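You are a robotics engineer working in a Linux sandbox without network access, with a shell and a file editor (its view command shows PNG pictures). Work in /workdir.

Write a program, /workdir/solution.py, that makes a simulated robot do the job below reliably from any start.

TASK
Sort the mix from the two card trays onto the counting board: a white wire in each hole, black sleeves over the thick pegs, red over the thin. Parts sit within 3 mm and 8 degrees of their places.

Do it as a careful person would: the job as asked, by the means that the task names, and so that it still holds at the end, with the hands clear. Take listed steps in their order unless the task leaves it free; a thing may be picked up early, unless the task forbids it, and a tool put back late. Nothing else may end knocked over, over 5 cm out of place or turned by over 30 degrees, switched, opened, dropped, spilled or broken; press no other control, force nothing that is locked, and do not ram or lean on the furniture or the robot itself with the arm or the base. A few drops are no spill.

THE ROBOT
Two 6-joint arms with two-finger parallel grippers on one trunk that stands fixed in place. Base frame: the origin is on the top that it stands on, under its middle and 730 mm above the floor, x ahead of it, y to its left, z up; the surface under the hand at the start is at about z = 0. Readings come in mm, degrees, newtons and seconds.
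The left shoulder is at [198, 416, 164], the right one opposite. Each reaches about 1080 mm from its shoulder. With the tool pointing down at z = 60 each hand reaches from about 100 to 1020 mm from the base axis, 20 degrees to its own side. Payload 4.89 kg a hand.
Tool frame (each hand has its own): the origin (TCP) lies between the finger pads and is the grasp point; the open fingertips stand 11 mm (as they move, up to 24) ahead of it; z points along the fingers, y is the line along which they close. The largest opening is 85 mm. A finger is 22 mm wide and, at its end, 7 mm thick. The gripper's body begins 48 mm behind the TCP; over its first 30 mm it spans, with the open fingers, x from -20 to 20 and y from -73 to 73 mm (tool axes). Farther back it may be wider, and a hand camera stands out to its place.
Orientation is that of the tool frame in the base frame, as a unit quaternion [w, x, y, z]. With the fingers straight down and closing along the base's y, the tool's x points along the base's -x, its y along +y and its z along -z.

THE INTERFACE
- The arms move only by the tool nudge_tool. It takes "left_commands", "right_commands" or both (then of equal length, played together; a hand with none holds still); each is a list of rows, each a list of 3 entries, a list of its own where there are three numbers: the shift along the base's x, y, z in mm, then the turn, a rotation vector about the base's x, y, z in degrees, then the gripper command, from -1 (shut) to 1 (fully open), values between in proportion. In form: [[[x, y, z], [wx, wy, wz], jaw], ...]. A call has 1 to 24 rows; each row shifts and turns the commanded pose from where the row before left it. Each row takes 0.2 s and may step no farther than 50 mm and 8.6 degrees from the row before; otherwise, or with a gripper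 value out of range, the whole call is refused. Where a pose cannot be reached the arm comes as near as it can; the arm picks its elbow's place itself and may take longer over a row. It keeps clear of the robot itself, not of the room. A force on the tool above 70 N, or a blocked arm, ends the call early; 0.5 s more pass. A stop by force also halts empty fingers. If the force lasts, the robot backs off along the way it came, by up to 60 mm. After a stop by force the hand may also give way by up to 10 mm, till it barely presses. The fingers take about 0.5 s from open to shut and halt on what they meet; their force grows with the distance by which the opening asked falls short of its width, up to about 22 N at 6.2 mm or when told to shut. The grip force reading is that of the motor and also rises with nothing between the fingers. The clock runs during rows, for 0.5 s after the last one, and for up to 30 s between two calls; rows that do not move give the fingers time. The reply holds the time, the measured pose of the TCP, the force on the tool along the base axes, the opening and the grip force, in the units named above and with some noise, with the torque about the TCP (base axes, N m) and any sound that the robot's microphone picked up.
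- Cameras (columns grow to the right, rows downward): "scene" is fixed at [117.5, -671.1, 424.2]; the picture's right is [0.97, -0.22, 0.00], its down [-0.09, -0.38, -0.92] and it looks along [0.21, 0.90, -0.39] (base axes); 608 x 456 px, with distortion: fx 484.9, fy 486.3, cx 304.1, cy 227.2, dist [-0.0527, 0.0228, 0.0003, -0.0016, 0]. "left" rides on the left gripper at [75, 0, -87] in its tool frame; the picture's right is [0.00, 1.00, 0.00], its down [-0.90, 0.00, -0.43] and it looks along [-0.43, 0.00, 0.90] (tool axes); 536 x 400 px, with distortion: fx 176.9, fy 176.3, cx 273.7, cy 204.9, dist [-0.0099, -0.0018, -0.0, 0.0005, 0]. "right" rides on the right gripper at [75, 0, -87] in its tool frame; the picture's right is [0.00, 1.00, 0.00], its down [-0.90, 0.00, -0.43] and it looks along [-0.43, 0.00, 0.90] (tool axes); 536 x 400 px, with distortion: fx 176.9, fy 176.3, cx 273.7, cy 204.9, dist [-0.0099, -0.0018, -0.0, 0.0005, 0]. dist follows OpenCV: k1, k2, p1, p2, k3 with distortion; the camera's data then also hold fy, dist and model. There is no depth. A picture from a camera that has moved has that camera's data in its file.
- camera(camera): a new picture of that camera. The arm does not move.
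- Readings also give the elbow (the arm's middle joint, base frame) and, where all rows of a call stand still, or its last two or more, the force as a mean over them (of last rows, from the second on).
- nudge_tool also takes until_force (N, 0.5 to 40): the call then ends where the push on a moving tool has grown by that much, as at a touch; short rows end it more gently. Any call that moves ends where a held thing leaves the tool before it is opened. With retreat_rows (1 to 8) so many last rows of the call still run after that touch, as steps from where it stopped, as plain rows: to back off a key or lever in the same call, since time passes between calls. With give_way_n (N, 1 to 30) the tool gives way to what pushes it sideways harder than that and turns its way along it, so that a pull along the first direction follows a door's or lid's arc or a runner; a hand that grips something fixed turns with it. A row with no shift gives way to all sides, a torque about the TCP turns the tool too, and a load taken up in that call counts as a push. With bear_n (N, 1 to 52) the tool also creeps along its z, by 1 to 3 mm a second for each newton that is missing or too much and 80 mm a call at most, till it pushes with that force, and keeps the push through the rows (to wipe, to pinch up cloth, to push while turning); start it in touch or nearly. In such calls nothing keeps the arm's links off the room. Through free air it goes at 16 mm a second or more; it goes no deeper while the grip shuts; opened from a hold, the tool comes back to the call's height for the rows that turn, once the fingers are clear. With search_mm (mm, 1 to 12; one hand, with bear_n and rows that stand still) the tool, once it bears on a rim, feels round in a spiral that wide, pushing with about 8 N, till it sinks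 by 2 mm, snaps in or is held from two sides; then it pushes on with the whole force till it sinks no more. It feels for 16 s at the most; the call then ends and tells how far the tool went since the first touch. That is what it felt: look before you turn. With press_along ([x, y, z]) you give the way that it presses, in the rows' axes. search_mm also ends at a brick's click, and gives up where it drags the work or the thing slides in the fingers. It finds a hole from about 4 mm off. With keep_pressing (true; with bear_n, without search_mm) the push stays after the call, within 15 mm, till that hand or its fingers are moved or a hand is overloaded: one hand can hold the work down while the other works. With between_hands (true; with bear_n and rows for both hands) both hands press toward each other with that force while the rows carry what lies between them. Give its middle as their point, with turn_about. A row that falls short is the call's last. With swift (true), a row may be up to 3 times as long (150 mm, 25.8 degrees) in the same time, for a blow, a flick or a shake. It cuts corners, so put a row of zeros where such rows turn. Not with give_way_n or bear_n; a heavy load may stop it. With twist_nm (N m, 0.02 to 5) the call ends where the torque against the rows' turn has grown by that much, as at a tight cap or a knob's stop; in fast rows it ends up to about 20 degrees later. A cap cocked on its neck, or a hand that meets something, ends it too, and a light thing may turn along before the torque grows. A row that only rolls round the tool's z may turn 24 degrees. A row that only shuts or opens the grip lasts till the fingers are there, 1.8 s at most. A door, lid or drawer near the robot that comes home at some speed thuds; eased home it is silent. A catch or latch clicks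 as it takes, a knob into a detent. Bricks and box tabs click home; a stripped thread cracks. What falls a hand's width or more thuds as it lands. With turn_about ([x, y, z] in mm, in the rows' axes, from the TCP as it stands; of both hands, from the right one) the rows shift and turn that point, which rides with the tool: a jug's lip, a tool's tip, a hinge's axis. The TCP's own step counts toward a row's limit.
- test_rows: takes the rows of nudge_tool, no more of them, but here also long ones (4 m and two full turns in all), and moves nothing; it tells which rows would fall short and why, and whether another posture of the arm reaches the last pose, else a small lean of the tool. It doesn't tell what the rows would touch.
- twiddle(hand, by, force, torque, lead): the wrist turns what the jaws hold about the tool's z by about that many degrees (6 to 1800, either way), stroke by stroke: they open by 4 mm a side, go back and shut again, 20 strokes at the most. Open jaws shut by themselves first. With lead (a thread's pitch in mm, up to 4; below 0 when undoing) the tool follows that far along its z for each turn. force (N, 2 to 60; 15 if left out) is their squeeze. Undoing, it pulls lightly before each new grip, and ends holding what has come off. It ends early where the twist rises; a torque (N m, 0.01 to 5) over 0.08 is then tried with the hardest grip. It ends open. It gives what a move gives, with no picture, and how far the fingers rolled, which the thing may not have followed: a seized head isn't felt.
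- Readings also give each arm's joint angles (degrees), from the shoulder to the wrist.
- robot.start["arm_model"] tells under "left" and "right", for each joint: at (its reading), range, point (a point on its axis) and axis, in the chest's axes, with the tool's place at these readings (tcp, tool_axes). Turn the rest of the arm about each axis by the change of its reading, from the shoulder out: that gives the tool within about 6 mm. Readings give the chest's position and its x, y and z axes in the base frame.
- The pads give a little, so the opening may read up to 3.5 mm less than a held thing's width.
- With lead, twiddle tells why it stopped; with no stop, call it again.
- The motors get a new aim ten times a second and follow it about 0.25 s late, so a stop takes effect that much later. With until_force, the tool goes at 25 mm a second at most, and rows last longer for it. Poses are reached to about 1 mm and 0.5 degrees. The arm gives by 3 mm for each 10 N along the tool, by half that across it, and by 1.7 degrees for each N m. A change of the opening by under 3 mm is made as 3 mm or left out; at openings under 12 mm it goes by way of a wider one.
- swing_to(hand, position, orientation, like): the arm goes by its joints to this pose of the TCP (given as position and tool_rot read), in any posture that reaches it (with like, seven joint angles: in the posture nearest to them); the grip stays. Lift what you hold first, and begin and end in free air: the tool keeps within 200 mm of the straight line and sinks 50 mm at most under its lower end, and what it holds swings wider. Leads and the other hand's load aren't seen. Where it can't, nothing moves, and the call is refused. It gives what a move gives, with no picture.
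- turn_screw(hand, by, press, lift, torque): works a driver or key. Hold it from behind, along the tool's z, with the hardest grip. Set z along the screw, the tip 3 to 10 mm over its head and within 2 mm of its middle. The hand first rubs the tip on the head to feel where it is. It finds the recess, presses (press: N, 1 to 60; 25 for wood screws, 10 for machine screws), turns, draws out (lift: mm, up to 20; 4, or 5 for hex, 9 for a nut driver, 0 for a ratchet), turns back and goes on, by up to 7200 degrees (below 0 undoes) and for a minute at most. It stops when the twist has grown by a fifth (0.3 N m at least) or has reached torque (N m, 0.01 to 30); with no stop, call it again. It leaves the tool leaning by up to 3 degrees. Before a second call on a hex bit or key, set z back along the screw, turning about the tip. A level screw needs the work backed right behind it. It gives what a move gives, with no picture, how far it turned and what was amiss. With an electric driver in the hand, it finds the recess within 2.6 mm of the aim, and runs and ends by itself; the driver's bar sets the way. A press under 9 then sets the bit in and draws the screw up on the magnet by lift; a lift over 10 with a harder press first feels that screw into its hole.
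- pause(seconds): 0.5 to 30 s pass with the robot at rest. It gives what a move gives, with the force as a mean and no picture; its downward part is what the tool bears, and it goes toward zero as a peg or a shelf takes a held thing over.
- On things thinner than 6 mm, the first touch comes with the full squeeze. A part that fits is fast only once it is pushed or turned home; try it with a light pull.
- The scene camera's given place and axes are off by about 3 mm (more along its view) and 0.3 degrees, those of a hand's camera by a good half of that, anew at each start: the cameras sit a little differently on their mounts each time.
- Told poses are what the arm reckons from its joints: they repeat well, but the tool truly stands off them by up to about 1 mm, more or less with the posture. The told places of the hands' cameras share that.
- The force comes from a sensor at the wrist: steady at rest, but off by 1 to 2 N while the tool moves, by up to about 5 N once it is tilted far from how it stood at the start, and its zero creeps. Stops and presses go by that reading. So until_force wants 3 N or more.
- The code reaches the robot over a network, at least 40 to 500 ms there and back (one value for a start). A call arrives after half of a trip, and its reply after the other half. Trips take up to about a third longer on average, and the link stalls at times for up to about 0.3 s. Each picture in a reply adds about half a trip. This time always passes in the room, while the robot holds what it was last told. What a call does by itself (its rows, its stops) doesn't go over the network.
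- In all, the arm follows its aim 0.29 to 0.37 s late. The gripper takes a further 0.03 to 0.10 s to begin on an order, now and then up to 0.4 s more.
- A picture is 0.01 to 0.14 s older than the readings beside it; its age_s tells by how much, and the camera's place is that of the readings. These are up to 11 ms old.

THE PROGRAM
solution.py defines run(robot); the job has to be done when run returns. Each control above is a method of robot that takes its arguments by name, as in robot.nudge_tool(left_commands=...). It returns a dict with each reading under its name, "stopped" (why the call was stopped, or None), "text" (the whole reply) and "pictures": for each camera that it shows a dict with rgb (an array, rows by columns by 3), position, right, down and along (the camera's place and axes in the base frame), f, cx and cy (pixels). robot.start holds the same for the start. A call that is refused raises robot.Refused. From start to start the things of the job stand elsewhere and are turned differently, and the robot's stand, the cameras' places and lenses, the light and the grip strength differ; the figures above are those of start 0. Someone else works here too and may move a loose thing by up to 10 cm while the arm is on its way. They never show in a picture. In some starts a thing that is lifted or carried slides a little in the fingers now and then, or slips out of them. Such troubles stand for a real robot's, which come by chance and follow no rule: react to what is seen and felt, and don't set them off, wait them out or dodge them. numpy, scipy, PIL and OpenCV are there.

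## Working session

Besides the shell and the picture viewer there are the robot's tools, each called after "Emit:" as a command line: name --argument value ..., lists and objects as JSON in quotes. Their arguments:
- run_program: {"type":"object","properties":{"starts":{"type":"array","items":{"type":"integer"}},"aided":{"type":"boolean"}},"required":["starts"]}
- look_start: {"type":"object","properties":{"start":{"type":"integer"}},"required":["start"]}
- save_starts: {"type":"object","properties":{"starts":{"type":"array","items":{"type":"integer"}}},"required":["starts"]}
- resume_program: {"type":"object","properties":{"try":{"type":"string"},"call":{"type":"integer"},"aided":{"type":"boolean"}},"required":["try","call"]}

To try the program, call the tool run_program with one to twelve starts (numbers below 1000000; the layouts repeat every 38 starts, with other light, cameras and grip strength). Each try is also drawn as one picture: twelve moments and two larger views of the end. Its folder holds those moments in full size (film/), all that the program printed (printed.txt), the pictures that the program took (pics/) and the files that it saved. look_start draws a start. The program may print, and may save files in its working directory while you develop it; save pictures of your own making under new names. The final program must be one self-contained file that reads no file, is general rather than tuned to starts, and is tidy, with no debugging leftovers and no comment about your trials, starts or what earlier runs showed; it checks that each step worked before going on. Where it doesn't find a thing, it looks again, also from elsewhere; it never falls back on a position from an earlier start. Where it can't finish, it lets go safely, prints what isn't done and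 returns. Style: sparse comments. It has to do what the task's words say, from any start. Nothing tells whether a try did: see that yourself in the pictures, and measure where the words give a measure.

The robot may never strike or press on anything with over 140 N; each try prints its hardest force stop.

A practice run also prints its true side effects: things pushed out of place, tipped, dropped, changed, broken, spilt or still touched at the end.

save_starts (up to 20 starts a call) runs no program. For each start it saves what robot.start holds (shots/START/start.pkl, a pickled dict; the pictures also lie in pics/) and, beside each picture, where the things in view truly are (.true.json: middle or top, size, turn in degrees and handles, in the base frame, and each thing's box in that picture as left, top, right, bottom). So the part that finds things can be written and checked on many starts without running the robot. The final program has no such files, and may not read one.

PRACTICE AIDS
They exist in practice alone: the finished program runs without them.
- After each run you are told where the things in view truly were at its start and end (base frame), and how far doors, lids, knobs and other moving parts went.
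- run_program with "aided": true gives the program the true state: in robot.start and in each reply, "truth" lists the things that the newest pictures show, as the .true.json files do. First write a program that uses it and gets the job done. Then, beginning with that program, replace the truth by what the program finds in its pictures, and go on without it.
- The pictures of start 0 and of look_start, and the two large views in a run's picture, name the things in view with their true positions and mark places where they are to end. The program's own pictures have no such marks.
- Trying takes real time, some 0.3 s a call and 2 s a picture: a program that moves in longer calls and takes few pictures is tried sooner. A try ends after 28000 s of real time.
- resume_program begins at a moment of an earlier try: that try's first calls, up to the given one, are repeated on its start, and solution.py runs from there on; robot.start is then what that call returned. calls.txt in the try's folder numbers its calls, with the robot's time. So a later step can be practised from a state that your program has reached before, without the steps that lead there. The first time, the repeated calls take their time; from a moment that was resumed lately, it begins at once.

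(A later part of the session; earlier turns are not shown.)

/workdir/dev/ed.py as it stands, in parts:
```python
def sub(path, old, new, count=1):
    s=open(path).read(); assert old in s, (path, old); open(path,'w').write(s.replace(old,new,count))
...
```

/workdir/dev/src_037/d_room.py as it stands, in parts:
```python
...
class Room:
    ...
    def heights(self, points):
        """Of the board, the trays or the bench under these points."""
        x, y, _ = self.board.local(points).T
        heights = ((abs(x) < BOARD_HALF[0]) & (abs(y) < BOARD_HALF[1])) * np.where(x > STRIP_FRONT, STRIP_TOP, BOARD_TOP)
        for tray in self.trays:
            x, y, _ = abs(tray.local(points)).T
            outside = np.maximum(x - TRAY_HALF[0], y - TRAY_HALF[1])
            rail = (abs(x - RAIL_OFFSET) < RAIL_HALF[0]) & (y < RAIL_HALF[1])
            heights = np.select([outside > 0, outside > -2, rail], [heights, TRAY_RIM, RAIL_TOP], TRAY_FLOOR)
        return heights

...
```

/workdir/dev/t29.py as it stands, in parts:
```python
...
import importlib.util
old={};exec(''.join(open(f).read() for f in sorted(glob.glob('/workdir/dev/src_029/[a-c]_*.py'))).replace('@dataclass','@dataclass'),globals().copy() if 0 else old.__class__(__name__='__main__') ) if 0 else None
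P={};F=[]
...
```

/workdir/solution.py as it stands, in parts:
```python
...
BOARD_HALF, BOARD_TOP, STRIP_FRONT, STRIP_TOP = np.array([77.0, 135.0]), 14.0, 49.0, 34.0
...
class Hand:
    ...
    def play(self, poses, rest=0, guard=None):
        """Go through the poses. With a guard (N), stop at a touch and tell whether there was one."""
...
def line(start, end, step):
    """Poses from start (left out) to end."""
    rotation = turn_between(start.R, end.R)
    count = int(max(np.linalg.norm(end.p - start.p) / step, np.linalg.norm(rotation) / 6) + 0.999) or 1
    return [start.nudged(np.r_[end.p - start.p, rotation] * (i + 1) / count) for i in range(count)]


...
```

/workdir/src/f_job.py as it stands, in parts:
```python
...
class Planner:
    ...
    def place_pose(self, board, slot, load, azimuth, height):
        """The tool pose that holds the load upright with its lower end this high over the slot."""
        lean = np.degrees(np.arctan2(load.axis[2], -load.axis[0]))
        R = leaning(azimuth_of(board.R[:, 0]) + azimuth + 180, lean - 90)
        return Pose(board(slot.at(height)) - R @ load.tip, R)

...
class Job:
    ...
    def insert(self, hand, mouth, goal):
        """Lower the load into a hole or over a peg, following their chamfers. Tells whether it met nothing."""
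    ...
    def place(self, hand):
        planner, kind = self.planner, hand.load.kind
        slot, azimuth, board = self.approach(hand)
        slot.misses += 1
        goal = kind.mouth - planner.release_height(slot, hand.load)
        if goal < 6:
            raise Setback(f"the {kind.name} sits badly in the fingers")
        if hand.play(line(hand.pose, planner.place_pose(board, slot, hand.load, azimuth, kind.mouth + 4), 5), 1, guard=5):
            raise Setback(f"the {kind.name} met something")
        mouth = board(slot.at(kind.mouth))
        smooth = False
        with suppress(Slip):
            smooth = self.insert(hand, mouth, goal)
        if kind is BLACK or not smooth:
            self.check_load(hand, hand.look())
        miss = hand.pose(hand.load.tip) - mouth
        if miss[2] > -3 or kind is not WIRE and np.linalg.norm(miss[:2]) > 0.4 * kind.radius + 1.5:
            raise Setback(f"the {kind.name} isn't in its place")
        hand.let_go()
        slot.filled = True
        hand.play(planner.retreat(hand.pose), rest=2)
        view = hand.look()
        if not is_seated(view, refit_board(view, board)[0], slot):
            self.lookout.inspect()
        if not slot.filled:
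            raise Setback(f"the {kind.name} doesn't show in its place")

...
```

```bash
cd /workdir/src; cat > ../dev/e1.py <<'EOF'
import sys; sys.path.insert(0,'/workdir/dev')
from ed import *
sub('d_room.py','''        heights = ((abs(x) < BOARD_HALF[0]) & (abs(y) < BOARD_HALF[1])) * np.where(x > STRIP_FRONT, STRIP_TOP, BOARD_TOP)
''','''        on_board = (abs(x) < BOARD_HALF[0]) & (abs(y) < BOARD_HALF[1])
        heights = on_board * np.where(x > STRIP_FRONT, STRIP_TOP, BOARD_TOP)
''')
sub('f_job.py','''        if hand.play(line(hand.pose, planner.place_pose(board, slot, hand.load, azimuth, kind.mouth + 4), 5), 1, guard=5):
''','''        above = planner.place_pose(board, slot, hand.load, azimuth, kind.mouth + 4)
        if hand.play(line(hand.pose, above, 5), 1, guard=5):
''')
EOF
python3 ../dev/e1.py; cd ..; dev/build.sh final; awk 'length>120{print FILENAME":"FNR": "$0}' solution.py; sed -n 420,860p solution.py
```

```text
1642 solution.py
def match_tints(views, template, yaws, count):
    """The best places on the bench for a flat pattern of brown tints."""
    step, half = 5.0, 38
    grid = level_grid((-120, -520), (860, 960), BOARD_TOP, step)
    total, weight = 0, 0
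    for view in views:
        rgb, seen = view.look(grid)
        tints = (rgb[..., :1] - rgb[..., [2, 1]]) / (rgb.sum(2, keepdims=True) + 10)
        total, weight = total + tints.clip(0, 0.35) * seen[..., None], weight + seen[..., None]
    tints = np.float32(total / np.maximum(weight, 1))
    around = level_grid([-half * step] * 2, [half * step + 1] * 2, 0, step)
    scores = []
    for yaw in yaws:
        local = flat(0, 0, yaw).local(around)
        pattern, mask = template(local[..., 0], local[..., 1])
        mask = np.float32(mask)[..., None].repeat(2, 2)
        scores.append(-cv2.matchTemplate(tints, pattern, cv2.TM_SQDIFF, mask=mask) / (pattern**2).sum())
    scores, places = np.array(scores), grid[half:-half, half:-half]
    poses = []
    for _ in range(count):
        k, i, j = np.unravel_index(scores.argmax(), scores.shape)
        poses.append(flat(*places[i, j, :2], yaws[k]))
        scores[:, np.linalg.norm(places - places[i, j], axis=2) < 150] = -np.inf
    return poses


def find_board(views):
    guesses = match_tints(views, board_tints, np.arange(-100, 100, 4), 3)
    fits = [fit_board(views, guess, [6, 6, 0.01, 0.01, 0.01, 3], (4, 2.5, 1.5)) for guess in guesses]
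    return max(fits, key=lambda fit: fit[1])


def find_trays(views):
    """Likely trays with the share of their edges that show, the likeliest first."""
    guesses = match_tints(views, tray_tints, np.arange(-90, 90, 4), 6)
    return sorted((fit_tray(views, guess) for guess in guesses), key=lambda fit: -fit[1])


def shifted(image, azimuth, along, across=0):
    """The image without its border, read at an offset along and across a direction."""
    i, j = (turn(azimuth * Z)[:2, :2] @ [along, across]).round().astype(int) + BORDER
    return image[i:i + image.shape[0] - 2 * BORDER, j:j + image.shape[1] - 2 * BORDER]


def best_lines(grid, rate, step, least):
    """Centres and axes at which rate(azimuth) peaks, the clearest first."""
    scores = np.array([rate(azimuth) for azimuth in range(0, 180, step)])
    best, found = scores.max(0), []
    while best.max() > least and len(found) < 20:
        i, j = np.unravel_index(best.argmax(), best.shape)
        found.append((grid[i + BORDER, j + BORDER], heading(step * scores[:, i, j].argmax())))
        cv2.circle(best, (int(j), int(i)), 14, 0, -1)
    return found


def spot_parts(view, kind, low, high, height):
    """Lying parts of one kind in a rectangle of the bench, by their colour."""
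    grid = level_grid(low - BORDER, high + BORDER, height, 1.0)
    rgb, seen = view.look(grid)
    if not seen.any():
        return []
    score = cv2.GaussianBlur(rgb @ np.float32(kind.tint) / np.median(rgb[seen][:, 0]), (0, 0), 0.4 + kind.radius / 4)
    score[~seen] = np.nan
    half, flank = kind.length / 2, 1.25 * kind.radius + 3.5
    stations = np.linspace(-1, 1, 5) * (half - 4)

    def rate(azimuth):
        inside = np.sort([shifted(score, azimuth, s) for s in stations], axis=0)
        around = [sum(shifted(score, azimuth, s, side * flank) for s in stations[::2]) / 3 for side in (-1, 1)]
        around += [shifted(score, azimuth, side * (half + flank - 1)) for side in (-1, 1)]
        return np.nan_to_num(inside[:2].mean(0) - np.max(around, axis=0) + 0 * inside[-1])

    return best_lines(grid, rate, 4 if kind is WIRE else 12, 0.12)


def spot_faint_wires(view, low, high):
    """Wires on the white bench, by the fine lines of shade that they draw there; these show only from close by."""
    grid = level_grid(low - BORDER, high + BORDER, WIRE.radius, 1.0)
    rgb, seen = view.look(grid)
    light = np.log(cv2.GaussianBlur(rgb, (0, 0), 0.7) + 10)
    ground = ndimage.median_filter(light, (11, 11, 1))
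    bare = seen & (np.ptp(ground, axis=2) < 0.16) & (ground[..., 1] > np.percentile(ground[..., 1], 90) - 0.9)
    fine = ((light - ground) @ np.float32([[0, -2], [1, 0], [0, 2]])).clip(-0.04, 0.04)
    fine *= cv2.erode(np.float32(bare), np.ones((13, 13)))[..., None]

    def rate(azimuth):
        stroke = np.histogramdd(np.outer(np.linspace(-7, 7, 50), heading(azimuth)[:2]), 15, [(-7.5, 7.5)] * 2)[0]
        lines = np.sqrt(cv2.blur((cv2.filter2D(fine, -1, stroke / 50) ** 2).sum(2), (3, 3)).clip(0))
        inside = np.sort([shifted(lines, azimuth, s) for s in (-21, -7, 7, 21)], axis=0)
        return (inside[:3].mean(0) + inside[0]) / 2 - np.maximum(*(shifted(lines, azimuth, s) for s in (-39, 39)))

    return best_lines(grid, rate, 3, 0.016)


def outline_distance(view, kind, centre, axis, pixels):
    """Signed distance of pixels from the outline of a part (negative inside)."""
    across = unit(np.cross(axis, centre - view.pose.p))
    angles = np.linspace(0, 2 * np.pi, 20, endpoint=False)[:, None]
    ring = kind.radius * (np.cos(angles) * across + np.sin(angles) * np.cross(axis, across))
    rims = view.project(np.r_[ring + axis * kind.length / 2, ring - axis * kind.length / 2] + centre)
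    hull = rims[cv2.convexHull(np.float32(rims), returnPoints=False)[:, 0]]
    normals = unit((np.roll(hull, -1, 0) - hull)[:, ::-1] * [1, -1] + 1e-12)
    return (pixels @ normals.T - (hull * normals).sum(1)).max(1)


def fit_part(view, kind, place, spread, blurs=(2.0, 0.8)):
    """Fit the outline of a part, whose centre and axis are place(change), to the picture.

    Returns the change, the contrast to the ground and the share of variation that the outline explains."""
    change = np.zeros(len(spread))
    for blur in blurs:
        centre, axis = place(change)
        ends = view.project(centre + np.outer([-0.5, 0.5], axis * kind.length))
        margin = 3 + 2.5 * blur
        size = margin + 2 + 1.5 * kind.radius * view.focal[0] / np.linalg.norm(centre - view.pose.p)
        low, high = np.maximum(ends.min(0) - size, 0), np.minimum(ends.max(0) + size, view.free.shape[::-1])
        pixels = level_grid(low.astype(int), high.astype(int), 0, 1)[..., :2].reshape(-1, 2)
        pixels = pixels[outline_distance(view, kind, centre, axis, pixels) < margin]
        column, row = pixels.astype(int).T
        usable = view.free[row, column] > 0
        if usable.sum() < max(20, 0.6 * len(usable)):
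            return change, 0.0, 0.0
        pixels, column, row = pixels[usable], column[usable], row[usable]
        image = cv2.GaussianBlur(view.rgb @ np.float32(kind.tint), (0, 0), max(blur - 0.6, 0.1))
        score = image[row, column] / np.percentile(view.rgb[row, column, 0], 75)
        score -= score.mean()

        def explain(change):
            cover = ndtr(-outline_distance(view, kind, *place(change), pixels) / blur)
            cover -= cover.mean()
            contrast = max(cover @ score, 0) / (cover @ cover + 1e-9)
            return contrast, score - contrast * cover

        def cost(change):
            return np.r_[explain(change)[1] / score.std(), change / spread]

        change = least_squares(cost, change, x_scale=spread, max_nfev=15).x
    contrast, rest = explain(change)
    return change, contrast, 1 - rest.var() / score.var()


def fit_loose(view, part, blurs=(2.0, 0.8)):
    def place(change):
        return part.centre + [change[0], change[1], 0], turn(change[2] * Z) @ part.axis

    change, contrast, explained = fit_part(view, part.kind, place, np.array([4.0, 4.0, 15.0]), blurs)
    return Part(part.kind, *place(change)), contrast, explained


def gauge(view, tool, load):
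    """A held sleeve, in tool axes, as the picture shows it from its bore and its lower end; None if they don't show."""
    eye, kind, step = tool.local(view.pose.p) * [1, 0, 1], load.kind, 0.05
    pinch = load.centre + (kind.holds[0] - 2 - kind.length / 2) * load.axis

    def moved(change):
        rotation = turn(change[2] * Y)
        shift = change[0] * load.axis + change[1] * np.cross(Y, load.axis)
        return Part(kind, pinch + rotation @ (load.centre - pinch) + shift, rotation @ load.axis)

    def sights(part):
        rim = kind.radius * np.cross(Y, part.axis)
        rays = np.array([2 * part.centre - part.tip, part.tip + rim, part.tip - rim]) - eye
        angles = np.degrees(np.arctan2(-rays[:, 0], rays[:, 2]))
        return np.array([angles[0], angles[1:].max()])

    def around(centre, offset):
        return np.interp(centre + offset, angles, profile)

    angles = np.arange(15, 58, step)
    rays = turn(-angles[:, None] * Y)[:, :, 2]
    points = eye + 120 * rays[:, None] + np.linspace(-0.3, 0.3, 5)[:, None] * kind.radius * Y
    profile = ndimage.gaussian_filter1d(sample(view.rgb, view.project(tool(points)))[..., 1].mean(1), 0.2 / step)
    offsets, wall = np.arange(-4, 4, step), 0.38 * kind.radius
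    bores, ends = sights(load)[:, None] + offsets
    darkness = np.log((np.minimum(around(bores, -wall), around(bores, wall)) + 10) / (around(bores, 0) + 10))
    bore = (darkness - 0.02 * offsets**2).argmax()
    rise = (around(ends, 0.5) - around(ends, -0.5)) / around(ends, 1).max() * (ends > bores[bore] + 1.8 * wall)
    end = (rise - 0.02 * offsets**2).argmax()
    if darkness[bore] < 0.2 or rise[end] < 0.1:
        return None
    seen, spread = np.array([bores[bore], ends[end]]), np.array([2.0, 0.8, 4.0])
    return moved(least_squares(lambda c: np.r_[(sights(moved(c)) - seen) / 0.15, c / spread], np.zeros(3)).x)


def wire_shows(view, board, slot):
    """Whether a thin line rises out of this hole; only the stretch that shows clear of the hole counts."""
    mouth = board(slot.at(STRIP_TOP))
    sight = mouth - view.pose.p
    across, steepness = unit(np.cross(Z, sight)), -sight[2] / np.linalg.norm(sight[:2])
    offsets, slants = np.meshgrid(np.arange(-2, 2.1, 0.5), np.arange(-0.12, 0.13, 0.02))
    heights = np.linspace(4.5, 10.5, 5)[:, None, None] * np.clip(steepness, 1, 3.2)
    line = mouth + heights[..., None] * Z + (offsets + heights * slants)[..., None] * across
    wire, left, right = (np.log(view.look(line + side * 3.5 * across)[0] + 10) for side in (0, -1, 1))
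    ridge = ((wire - left) * (wire - right)).sum(-1)
    if steepness > 1.5:
        ridge *= wire[..., 2] > left[..., 2]
    return np.median(ridge, axis=0).max() > np.interp(steepness, (1.8, 2.5), (0.16, 0.45)) ** 2


def is_seated(view, board, slot):
    if slot.kind is WIRE:
        return wire_shows(view, board, slot)
    seated = Part(slot.kind, board(slot.at(BOARD_TOP + slot.kind.length / 2)), -Z)
    seen, contrast, explained = fit_loose(view, seated)
    return (explained > 0.55 and contrast > (0.3 if slot.kind is BLACK else 0.15)
            and np.linalg.norm(seen.centre - seated.centre) < 3.5)


def tall_points(first, second):
    """Edge points of whatever stands high on the bench, by stereo between two views."""
    eye = first.pose.p
    ground = level_grid(eye[:2] - [200, 600], eye[:2] + [900, 600], 0, 4.0)
    heights = eye[2] * (1 - 1 / np.linspace(1, eye[2] / (eye[2] - CARD_HEIGHT), 50))

    def texture(view):
        grey = np.log(view.rgb.mean(2) + 15)
        return np.dstack([cv2.GaussianBlur(grey, (0, 0), 0.9) - cv2.GaussianBlur(grey, (0, 0), 3), view.free])

    def mean(image):
        return cv2.blur(image, (7, 7))

    own, free = np.moveaxis(sample(texture(first), first.project(ground)), -1, 0)
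    keep = (mean(own * own) > 0.03**2) & (mean(free) > 0.99)
    image, scores = texture(second), []
    for height in heights:
        other, free = np.moveaxis(sample(image, second.project(eye + (ground - eye) * (1 - height / eye[2]))), -1, 0)
        scores.append((2 * mean(own * other) / (mean(own * own + other * other) + 1e-6) * (mean(free) > 0.99))[keep])
    scores = np.array(scores)
    best, top = scores.argmax(0), scores.max(0)
    rival = np.where(abs(np.arange(len(heights))[:, None] - best) > 3, scores, -1).max(0)
    sure = (top > 0.85) & (rival < top - 0.15) & (heights[best] > 45)
    return eye + (ground[keep][sure] - eye) * (1 - heights[best[sure], None] / eye[2])


def find_card(points, facing):
    """The middle of the leaning card's foot and its half width (wider where its ends are in doubt)."""
    def depths(yaw):
        return points @ (heading(yaw) - np.tan(np.radians(CARD_LEAN)) * Z)

    yaws, bins = facing + np.arange(-45, 46), np.arange(0, 1000, 3)
    votes = np.array([np.convolve(np.histogram(depths(yaw), bins)[0], [1, 1, 1], "same") for yaw in yaws])
    k, i = np.unravel_index(votes.argmax(), votes.shape)
    if votes.max() < 300:
        return None
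    foot = flat(*(bins[i] + 1.5) * heading(yaws[k])[:2], yaws[k])
    sideways = foot.local(points[abs(depths(yaws[k]) - bins[i] - 1.5) < 5])[:, 1]
    middles = np.arange(-900, 900, 5)
    held = (abs(sideways - middles[:, None]) < CARD_WIDTH / 2).sum(1)
    middles = middles[held >= 0.995 * held.max()]
    return Pose(foot(middles.mean() * Y), foot.R), (CARD_WIDTH + np.ptp(middles)) / 2


def never_bare(views, grid):
    """Where on the bench the views show something, but none of them the bare top."""
    shown = bare = np.zeros(grid.shape[:2], bool)
    for view in views:
        rgb, seen = view.look(grid)
        light = rgb.mean(2)
        grey = np.ptp(rgb, axis=2) < 0.18 * light
        shown, bare = shown | seen, bare | (seen & grey & (light > 0.4 * np.median(light[seen & grey])))
    return shown & ~bare


# ---------------------------------------------------------------- the room and ways through it

SAFE_HEIGHT, WALL = 290.0, 395.0
MAP_LOW, MAP_HIGH, MAP_STEP = np.array([-100.0, -700.0]), np.array([1000.0, 1100.0]), 10.0
TRUNK = np.array([(0, 0, z, 55) for z in (0, 25, 50)]
                 + [(x, y, 96, 20) for x in np.linspace(-105, 65, 9) for y in (-20, 0, 20)]
                 + [(-5 - 0.22 * z, 0, 100 + z, 22) for z in range(0, 300, 25)], float)
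WORK_GAP, TRAVEL_GAP = 1.0, 12.0


def box(frame, low, high):
    return Pose(frame(np.add(low, high) / 2), frame.R), np.subtract(high, low) / 2


def part_box(part):
    across = unit(np.cross(part.axis, X if abs(part.axis[2]) > 0.7 else Z))
    axes = np.stack([part.axis, across, np.cross(part.axis, across)], 1)
    return Pose(part.centre, axes), np.array([part.kind.length / 2, part.kind.radius, part.kind.radius])


def box_distance(boxes, points):
    centres, axes, halves = (np.array(a) for a in zip(*[(f.p, f.R, half) for f, half in boxes]))
    local = (points @ np.hstack(axes)).reshape(points.shape[:-1] + (-1, 3)) - np.einsum("bi,bij->bj", centres, axes)
    excess = abs(local) - halves
    return (np.linalg.norm(excess.clip(0), axis=-1) + excess.max(-1).clip(None, 0)).min(-1)


def sphere_gap(centres, radii, others, other_radii):
    return (np.linalg.norm(centres[:, :, None] - others[..., None, :, :], axis=-1)
            - radii[:, None] - other_radii).min((1, 2))


def arm_spheres(side, q, width):
    """Centres (per row of q) and radii of the spheres of an arm, followed by those of its hand."""
    places, axes, centres = forward(side, q)
    hand = hand_spheres(width)
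    centres = np.concatenate([centres, hand[:, :3] @ axes.transpose(0, 2, 1) + places[:, None]], 1)
    return centres, np.r_[TUBE_RADII, hand[:, 3]]


@dataclass(eq=False)
class Slot:
    kind: Kind
    y: float
    filled: bool = False
    misses: int = 0

    def at(self, height):
        return np.array([self.kind.row, self.y, height])


class Room:
    """What is known of the bench."""

    def __init__(self):
        self.board, self.card, self.clutter = None, None, None
        self.trays, self.loose, self.missed = [], [], []
        self.slots = [Slot(kind, 42.0 * (i - (kind.count - 1) / 2)) for kind in KINDS for i in range(kind.count)]

    def seated(self, slot):
        return Part(slot.kind, self.board(slot.at(BOARD_TOP + slot.kind.length / 2)), -Z)

    def misses(self, part):
        """How often taking a part from about here has gone wrong."""
        return sum(p.kind is part.kind and np.linalg.norm(p.centre - part.centre) < 20 for p in self.missed)

    def vacant(self, kind):
        return [slot for slot in self.slots if slot.kind is kind and not slot.filled]

    def heights(self, points):
        """Of the board, the trays or the bench under these points."""
        x, y, _ = self.board.local(points).T
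        on_board = (abs(x) < BOARD_HALF[0]) & (abs(y) < BOARD_HALF[1])
        heights = on_board * np.where(x > STRIP_FRONT, STRIP_TOP, BOARD_TOP)
        for tray in self.trays:
            x, y, _ = abs(tray.local(points)).T
            outside = np.maximum(x - TRAY_HALF[0], y - TRAY_HALF[1])
            rail = (abs(x - RAIL_OFFSET) < RAIL_HALF[0]) & (y < RAIL_HALF[1])
            heights = np.select([outside > 0, outside > -2, rail], [heights, TRAY_RIM, RAIL_TOP], TRAY_FLOOR)
        return heights

    def ground(self, point):
        return float(np.median(self.heights(point + 10 * turn(np.arange(0, 360, 24)[:, None] * Z)[:, :, 0])))

    def settle(self, kind, centre, axis):
        """A part as it would rest along this line: standing, lying, across rails or propped on an edge."""
        spot = centre * [1, 1, 0]
        if abs(axis[2]) > 0.9:
            return Part(kind, spot + (self.ground(spot) + kind.length / 2) * Z, -Z)
        level = unit(axis * [1, 1, 0])
        stations, slopes = np.linspace(-1, 1, 31) * (kind.length / 2 - 2), np.linspace(-0.6, 0.6, 61)
        rests = (self.heights(spot + np.outer(stations, level)) - np.outer(slopes, stations)).max(1)
        best = (rests + abs(slopes)).argmin()
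        return Part(kind, spot + (rests[best] + kind.radius) * Z, unit(level + slopes[best] * Z))

    def hides(self, sight, margin=2):
        """Whether a line of sight passes the card or a part that stands on the board."""
        boxes = self.card_boxes() + [part_box(self.seated(slot)) for slot in self.slots if slot.filled]
        return bool(boxes) and box_distance(boxes, sight).min() < margin

    def card_boxes(self):
        if not self.card:
            return []
        foot, half = self.card
        face = foot @ Pose(0 * Z, turn(CARD_LEAN * Y))
        return [box(face, [-5, -half, 0], [40, half, CARD_HEIGHT / np.cos(np.radians(CARD_LEAN))]),
                box(foot, [90, -half, 0], [CARD_DEPTH, half, 0.75 * CARD_HEIGHT])]

    def boxes(self, skip=None):
        if self.clutter is None:
            return [box(flat(0, 0, 0), [280, -900, 0], [1200, 1200, SAFE_HEIGHT])]
        x, y = BOARD_HALF
        boxes = [box(self.board, [-x, -y, 0], [x, y, BOARD_TOP]),
                 box(self.board, [STRIP_FRONT, -y, 0], [x, y, STRIP_TOP]),
                 box(self.board, [WALL, -2000, 0], [WALL + 500, 2000, 2000])]
        for slot in self.slots:
            if slot.filled and slot is not skip:
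                boxes.append(part_box(self.seated(slot)))
            elif slot.kind is not WIRE and slot is not skip:
                r = slot.kind.radius / 2 * (X + Y)
                boxes.append(box(self.board, slot.at(0) - r, slot.at(slot.kind.mouth) + r))
        x, y = TRAY_HALF + 2
        for tray in self.trays:
            boxes.append(box(tray, [-x, -y, 0], [x, y, TRAY_FLOOR]))
            for s in (-1, 1):
                boxes += [(Pose(tray([s * (x - 3), 0, 0]), tray.R), [3, y, TRAY_RIM + 1]),
                          (Pose(tray([0, s * (y - 3), 0]), tray.R), [x, 3, TRAY_RIM + 1]),
                          (Pose(tray([s * RAIL_OFFSET, 0, 0]), tray.R), [*RAIL_HALF, RAIL_TOP])]
        return boxes + self.card_boxes() + [part_box(part) for part in self.loose if part is not skip]

    def map_clutter(self, views):
        """Take all that isn't bare bench or a known thing for something tall."""
        grid = level_grid(MAP_LOW, MAP_HIGH, 0, MAP_STEP)
        self.clutter = np.full(grid.shape[:2], 1e3)
        unknown = never_bare(views, grid) & (box_distance(self.boxes(), grid) > 35)
        unknown = ndimage.binary_opening(unknown, np.ones((4, 4)))
        if unknown.any():
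            self.clutter = (ndimage.distance_transform_edt(~unknown) - 1) * MAP_STEP

    def distance(self, points, skip=None):
        gap = np.minimum(box_distance(self.boxes(skip), points), points[..., 2])
        if self.clutter is not None:
            cells = np.moveaxis((points[..., :2] - MAP_LOW) / MAP_STEP, -1, 0)
            beside = ndimage.map_coordinates(self.clutter, cells, order=1, mode="nearest")
            gap = np.minimum(gap, np.maximum(beside, points[..., 2] - SAFE_HEIGHT))
        return gap

    def clearance(self, hand, q, width, skip=None, load=None):
        """For each row of joint angles: the least gap to the room, and to spare from the robot itself."""
        centres, radii = arm_spheres(hand.side, q, width)
        tube = np.r_[TUBE, np.full(len(radii) - len(TUBE), 8)]
        padded = radii + np.where(radii > 30, 10, np.where(radii > 10, 3, 0))
        padded[:len(TUBE)] = TUBE_RADII + TUBE_MARGINS
        moving = tube > 1
        gap = (self.distance(centres[:, moving], skip) - padded[moving]).min(1)
        if load is not None:
            places, axes, _ = forward(hand.side, q)
            points = load.centre + np.outer(np.linspace(-0.5, 0.5, 7), load.axis * load.kind.length)
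            points = points @ axes.transpose(0, 2, 1) + places[:, None]
            gap = np.minimum(gap, self.distance(points, skip).min(1) - load.kind.radius)
        coarse = radii > 3
        far, grip = coarse & (tube > 5), coarse & (tube == 8)
        body = np.r_[TRUNK, hand.other.spheres()]
        own = [sphere_gap(centres[:, far], radii[far], centres[:, tube < 3], radii[tube < 3]) - 36,
               sphere_gap(centres[:, grip], radii[grip], centres[:, tube == 4], radii[tube == 4]) - 30,
               sphere_gap(centres[:, coarse], radii[coarse], body[:, :3], body[:, 3]) - 30]
        return gap, np.min(own, axis=0)

    def gap_along(self, hand, poses, width, skip=None):
        """The least gap over these tool poses (far below 0 if out of reach), and how strained the arm is there."""
        q = []
        for pose in poses:
            q.append(inverse(hand.side, pose))
            if not in_range(q[-1]):
                return -1e3, 0.0
        q = np.array(q)
        gap, spare = self.clearance(hand, q, width, skip)
        slack = np.degrees(np.minimum(q - JOINT_RANGE[0], JOINT_RANGE[1] - q).min(0))
```

```bash
cd /workdir; sed -n 860,1250p solution.py
```

```text
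        slack = np.degrees(np.minimum(q - JOINT_RANGE[0], JOINT_RANGE[1] - q).min(0))
        slack = np.r_[slack, spare.min()]
        strain = (0.15 * ([10, 10, 10, 10, 25, 15, 12] - slack).clip(0) + 1.5 * (3 - slack).clip(0)).sum()
        return (gap.min() if spare.min() > 0 else -1e3), strain

    def route(self, hand, start, goal, width, load=None):
        """Joint angles of a clear way between two tool poses, with the gap at each; or None."""
        side = hand.side
        first, last = inverse(side, start), inverse(side, goal)
        if first is None or not in_range(last):
            return None
        gap, spare = self.clearance(hand, np.array([first, last]), width, load=load)
        if gap[1] < 0 or spare[1] < -1:
            return None

        def clear(*corners):
            if not all(q is first or in_range(q) for q in corners):
                return False
            path = joint_path(side, corners)
            for q in (path[::5], path):
                away = np.linalg.norm(forward(side, q)[0][:, None] - [start.p, goal.p], axis=2)
                gaps, spares = self.clearance(hand, q, width, load=load)
                if np.any(gaps < (gap + 0.15 * away - 1).min(1).clip(None, TRAVEL_GAP)) \
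                        or spares.min() < min(spare.min(), 0) - 3:
                    return False
            return True

        plain = ([first, *(inverse(side, end.moved(height * Z)) for end in (start, goal) if height), last]
                 for height in (0, 30, 70, 130, 200))
        corners = next((c for c in plain if clear(*c)), None) or explore(first, last, inverse(side, hand.home), clear)
        if corners is None:
            return None
        path = joint_path(side, corners)
        return path, self.clearance(hand, path, width, load=load)[0]


def explore(first, last, home, clear, rng=np.random.default_rng(0)):
    """Grow random trees of joint angles from both ends until they meet; the corners of the way, or None."""
    def nearest(tree, q):
        return min(tree, key=lambda chain: np.linalg.norm((chain[-1] - q) * [1, 1, 1, 0.5, 0.5, 0.25]))

    trees = [[first]], [[last]]
    for i in range(300):
        own, other = trees[i % 2], trees[1 - i % 2]
        target = rng.dirichlet([1, 1, 1]) @ [first, last, home] + rng.normal(size=6) * [0.3, 0.3, 0.3, 0.5, 0.5, 0.8]
        chain = nearest(own, target)
        new = chain[-1] + (target - chain[-1]) * rng.choice([0.15, 0.4, 1])
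        if clear(chain[-1], new):
            own.append(chain + [new])
            if clear(new, nearest(other, new)[-1]):
                rest = (own[-1] + nearest(other, new)[::-1])[::-1 if i % 2 else 1]
                corners = [rest.pop(0)]
                while rest:
                    skipped = next((k for k in range(len(rest) - 1, 0, -1) if clear(corners[-1], rest[k])), 0)
                    corners, rest = corners + [rest[skipped]], rest[skipped + 1:]
                return corners
    return None


def joint_path(side, corners):
    """Joint angles through the corners, in steps of at most a third of what one row can take."""
    path = [corners[0]]
    for a, b in zip(corners, corners[1:]):
        places, axes, _ = forward(side, np.linspace(a, b, 21))
        shift = np.linalg.norm(np.diff(places, axis=0), axis=1).max()
        angle = np.linalg.norm(turn_between(axes[:-1], axes[1:]), axis=1).max()
        path += list(np.linspace(a, b, 2 + int(20 * max(shift / 13, angle / 2.7)))[1:])


# ---------------------------------------------------------------- moving a hand

HOMES = {"left": (345, 540, 420), "right": (290, -250, 420)}


class Setback(Exception):
    """A step didn't work; the job looks again and goes on."""


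class Slip(Setback):
    """What was held has left the fingers, or moved far in them."""


class Hand:
    def __init__(self, robot, reading, room, side):
        self.robot, self.reading, self.room, self.side = robot, reading, room, side
        self.other = None
        self.home = Pose(np.array(HOMES[side], float), leaning(0, 0))
        self.asked = 85.0
        self.load, self.origin = None, None
        self.balance = 1.0
        picture = robot.start["pictures"][side]
        axes = Rotation.from_matrix(np.array([picture[k] for k in ("right", "down", "along")]).T).as_matrix()
        self.mount = self.pose.inverse() @ Pose(np.array(picture["position"], float), axes)

    @property
    def pose(self):
        rotation = Rotation.from_quat(np.roll(self.reading[self.side + "_tool_rot"], -1))
        return Pose(np.array(self.reading[self.side + "_position"], float), rotation.as_matrix())

    @property
    def width(self):
        return self.reading[self.side + "_gripper_width"]

    @property
    def grip_force(self):
        return self.reading[self.side + "_grip_force"]

    @property
    def force(self):
        return np.array(self.reading[self.side + "_force"], float)

    def spheres(self):
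        joints = np.radians(np.delete(self.reading[self.side + "_joint angles"], 2))
        q = inverse(self.side, self.pose)
        centres, radii = arm_spheres(self.side, joints if q is None else q, self.width)
        return np.c_[centres[0], radii][radii > 3]

    def rows(self, poses, rest=0):
        jaw = float(np.clip(self.asked / 42.5 - 1, -1, 1))
        steps = [[(b.p - a.p).tolist(), turn_between(a.R, b.R).tolist(), jaw]
                 for a, b in zip([self.pose, *poses], poses)]
        return steps + [[[0, 0, 0], [0, 0, 0], jaw]] * rest

    def play(self, poses, rest=0, guard=None):
        """Go through the poses. With a guard (N), stop at a touch and tell whether there was one."""
        rows = self.rows(poses, rest)
        options = {"until_force": guard} if guard else {}
        for i in range(0, len(rows), 24):
            try:
                self.reading.update(self.robot.nudge_tool(**{self.side + "_commands": rows[i:i + 24]}, **options))
            except self.robot.Refused as refusal:
                raise Setback(f"the {self.side} hand's move was refused") from refusal
            stopped = self.reading["stopped"]
            if stopped and "left the tool" in stopped:
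                raise Slip(f"something slipped in the {self.side} hand")
            if stopped and guard and "force" in stopped:
                return True
            if stopped:
                raise Setback(f"{self.side} hand {stopped}")
        if poses and (np.linalg.norm(self.pose.p - poses[-1].p) > 5
                      or np.linalg.norm(turn_between(self.pose.R, poses[-1].R)) > 3):
            raise Setback(f"the {self.side} hand fell short")
        return False

    def grip(self, width):
        self.asked = width
        for _ in range(3):
            with suppress(Slip):
                self.play([], rest=4)
                break

    def holds(self, kind):
        if kind is BLACK:
            return self.grip_force > 0.5 and self.width < 2 * kind.radius + 1.2
        return max(2 * kind.radius - 2.5, 1.8) < self.width < 2 * kind.radius + 1.2

    def take(self, kind):
        """Shut on a part and tell whether it is held. A slack, flattened or wedged sleeve is gripped anew."""
        for attempt, easing in enumerate((1, 1.04, 1.04, 1, 1)):
            unloaded = self.force[2]
            self.grip(easing * kind.squeeze)
            held = self.holds(kind) and self.grip_force > 0.9
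            flattened = self.width < kind.squeeze and attempt < 3
            wedged = kind is RED and self.force[2] - unloaded > 0.7 + attempt
            if held and not flattened and not wedged:
                return True
            self.grip(kind.opening)
            if not held and kind is not BLACK:
                break
        return False

    def let_go(self):
        self.grip(self.load.kind.opening)
        self.load = None

    def shift(self, way, step=25, **options):
        return self.play(line(self.pose, self.pose.moved(way), step), **options)

    def trim(self, point, aim):
        """Bring a point of the tool over the aim. The arm takes whole millimetres and half degrees."""
        for _ in range(3):
            pose = self.pose
            miss = (aim - pose(point)) * [1, 1, 0]
            if np.linalg.norm(miss) < 0.3:
                break
            shift = np.round(0.85 * miss)
            tilt = np.degrees(np.cross(Z, miss - shift) / (pose.R @ point)[2])
            self.play([pose.nudged(np.r_[shift, np.round(2 * tilt).clip(-1, 1) / 2])], rest=1)

    def reaches(self, poses):
        answer = self.robot.test_rows(**{self.side + "_commands": self.rows(poses)})
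        return "fall short" not in answer["text"]

    def travel(self, goal, rest=2):
        route = self.room.route(self, self.pose, goal, max(self.width, self.asked), self.load)
        if route is None:
            raise Setback(f"no clear way for the {self.side} hand")
        (path, gaps), poses, i = route, [], 0
        places, axes, _ = forward(self.side, path)
        while (i := i + int(np.clip(gaps[i:i + 4].min() / 8, 1, 3))) < len(path) - 1:
            poses.append(Pose(places[i], axes[i]))
        self.play(poses + [goal], rest)

    def go_home(self):
        if np.linalg.norm(self.pose.p - self.home.p) > 20:
            self.travel(self.home, rest=0)

    def snap(self):
        picture = self.robot.camera(camera=self.side)["pictures"][self.side]
        body = np.r_[TRUNK, self.other.spheres(), self.spheres()[:len(TUBE)][TUBE < 5]]
        return picture, self.pose, self.width, body

    def develop(self, picture, pose, width, body):
        view = View(picture, pose @ self.mount, width, self.balance)
        view.hide(body)
        return view

    def look(self):
        return self.develop(*self.snap())

    def adjust_camera(self, snaps):
        """Find the camera's true place and its colour cast from pictures taken with open fingers."""
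        mount, share = calibrate([View(picture, self.mount, width) for picture, _, width, _ in snaps], snaps[0][2])
        if share > 0.6:
            self.mount = mount
        self.balance = self.balance * white_balance([self.develop(*snap) for snap in snaps])
        return share > 0.6


def nearer_hand(hands, point):
    return min(hands, key=lambda hand: np.linalg.norm(point - SHOULDER * MIRROR[hand.side]))


def line(start, end, step):
    """Poses from start (left out) to end."""
    rotation = turn_between(start.R, end.R)
    count = int(max(np.linalg.norm(end.p - start.p) / step, np.linalg.norm(rotation) / 6) + 0.999) or 1
    return [start.nudged(np.r_[end.p - start.p, rotation] * (i + 1) / count) for i in range(count)]


# ---------------------------------------------------------------- finding things

STATIONS = {"left": (360, 450, 540), "right": (230, 140, 50, -40, -130)}
OVERVIEW, CLOSE_UP = 260, 100


class Lookout:
    def __init__(self, room, hands):
        self.room, self.hands = room, hands

    def survey(self, x, height):
        """Find the board, the trays and what stands round them."""
        room, views, pairs = self.room, [], []
        for hand in self.hands:
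            hand.asked = 85.0
            hand.shift(max(0.0, 400 - hand.pose.p[2]) * Z, step=45)
        for hand in self.hands:
            snaps = []
            for y in STATIONS[hand.side]:
                hand.travel(Pose(np.array([x, y, height], float), hand.home.R))
                snaps.append(hand.snap())
            if not hand.adjust_camera(snaps):
                raise Setback("the fingertips weren't found in the pictures")
            own = [hand.develop(*snap) for snap in snaps]
            views += own
            pairs += zip(own, own[1:])
        board, share = find_board(views)
        if share < 0.4:
            raise Setback("the board wasn't found")
        room.board, room.trays = board, [tray for tray, _ in find_trays(views)[:2]]
        room.card = find_card(np.vstack([tall_points(*pair) for pair in pairs]), azimuth_of(board.R[:, 0]))
        room.map_clutter(views)
        for hand in self.hands:
            hand.grip(WIRE.opening)
        for tray in list(room.trays):
            self.scan(tray.p)
        if not all(any(np.linalg.norm(part.centre - tray.p) < 150 for part in room.loose) for tray in room.trays):
            raise Setback("a tray wasn't found")

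    def look_down(self, point, height, facing):
        """A picture of this point from straight above, or None if no hand gets there."""
        near = nearer_hand(self.hands, point)
        for hand in (near, near.other):
            for z, azimuth in product((height, height + 50), facing + np.array([0, 40, -40, 80, -80, 130, -130])):
                pose = Pose(point * [1, 1, 0] + z * Z + 55 * heading(azimuth), leaning(azimuth, 0))
                if in_range(inverse(hand.side, pose)):
                    hand.other.go_home()
                    if self.room.gap_along(hand, [pose], 20)[0] > TRAVEL_GAP:
                        with suppress(Setback):
                            hand.travel(pose)
                            return hand.look()
        return None

    def scan(self, point, height=OVERVIEW, facing=0.0):
        """Look at the bench round a point and note the trays and loose parts there."""
        room = self.room
        view = self.look_down(point, height, facing)
        if view is None:
            return None
        reach = 0.65 * height
        corners = point[:2] - reach, point[:2] + reach
        if height > CLOSE_UP:
            self.follow_trays(view, point)
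        found = [part for kind in KINDS for part in self.parts_in(view, kind, *corners)]
        if height == CLOSE_UP:
            found += self.wires_on_bench(view, *corners)
        room.loose = found + [
            old for old in room.loose
            if (np.any(abs(old.centre - point)[:2] > reach - 10) or not view.sees(old.centre[None])[0])
            and all(np.linalg.norm(old.centre - new.centre) > 12 for new in found)]
        return view

    def follow_trays(self, view, point):
        for i, known in enumerate(self.room.trays):
            if np.linalg.norm((known.p - point)[:2]) < 180:
                tray, share = fit_tray([view], known)
                for rival, rival_share in find_trays([view]):
                    if np.linalg.norm(rival.p - known.p) < 160 and rival_share > share + 0.1:
                        tray, share = rival, rival_share
                if share > 0.4:
                    self.room.trays[i] = tray

    def parts_in(self, view, kind, low, high):
        room, eye, fits, parts = self.room, view.pose.p, [], []
        usual = (RAIL_TOP if kind is WIRE else TRAY_FLOOR) + kind.radius
        spots = spot_parts(view, kind, low, high, usual)
        if kind is not WIRE:
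            upright = replace(kind, length=2 * kind.radius + 4)
            spots += [(centre, -Z) for centre, _ in spot_parts(view, upright, low, high, usual)]
        for centre, axis in spots:
            r, g, b = view.look(centre[None])[0][0]
            if kind is BLACK and b < 0.75 * r or kind is RED and g > 0.62 * r:
                continue
            part = Part(kind, centre, axis)
            for blur in (1.2, 1.2, 0.8):
                height = room.settle(kind, part.centre, part.axis).centre[2]
                centre = eye + (part.centre - eye) * (height - eye[2]) / (part.centre[2] - eye[2])
                part, contrast, explained = fit_loose(view, room.settle(kind, centre, part.axis), [blur])
            if explained > (0.55 if kind is WIRE else 0.66) and contrast > 0.3:
                fits.append((explained - 0.05 * part.standing, part))
        for _, part in sorted(fits, key=lambda fit: -fit[0]):
            if all(np.linalg.norm(part.centre - p.centre) > kind.radius + 8 for p in parts):
                parts.append(part)
        seats = np.array([room.seated(slot).centre for slot in room.slots if slot.kind is kind])
        return [part for part in parts if np.linalg.norm(seats - part.centre, axis=1).min() > 3.5
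                and not room.hides(np.linspace(part.centre, eye, 60))]

    def wires_on_bench(self, view, low, high):
        room = self.room
        wires = [Part(WIRE, *spot) for spot in spot_faint_wires(view, low, high)]
        return [wire for wire in wires if room.ground(wire.centre) == 0 and room.misses(wire) < 2
                and not room.hides(np.linspace(wire.centre, view.pose.p, 60), 12)]

    def inspect(self):
        """Look at the board from one side after another, until it is clear which places are filled."""
        room, votes = self.room, np.zeros(len(self.room.slots))
        for x, y in ((-10, -60), (-10, 60), (-40, 0), (10, -110), (10, 110), (20, 0)):
            view = self.scan(room.board([x, y, 0]), 190, azimuth_of(room.board.R[:, 0]))
            if view:
                board = refit_board(view, room.board)[0]
                for i, slot in enumerate(room.slots):
                    if view.sees(board([slot.at(slot.kind.mouth), slot.at(BOARD_TOP + slot.kind.length)])).all():
                        votes[i] += 1 if is_seated(view, board, slot) else -1
            if abs(votes).min() > 1:
                break
        for slot, vote in zip(room.slots, votes):
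            slot.filled = bool(vote > 0) if vote else slot.filled

    def search(self):
        """Scan one place after another: the trays, the board and the bench round them, then the bench from close by."""
        room = self.room
        known = [tray.p for tray in room.trays] + [room.board.p]
        for height, step, first in ((230, 200, known), (180, 150, known), (CLOSE_UP, 110, [])):
            grid = level_grid(MAP_LOW, MAP_HIGH, 0, step).reshape(-1, 3)
            away = np.linalg.norm(grid[:, None] - known, axis=2).min(1)
            for point in [*first, *grid[np.argsort(away)][np.sort(away) < 280]]:
                self.scan(point, height)
                yield True


# ---------------------------------------------------------------- choosing grasps

HOVER, FLOOR_GAP, WIRE_PRESS, ABOVE_MOUTH = 32.0, 0.7, 1.4, 14.0
PLACING_LEANS, CARRYING_LEANS = (34, 39, 28, 22), (25, -25, 12, -12, 0)


@dataclass
class Grasp:
    hand: Hand
    part: Part
```

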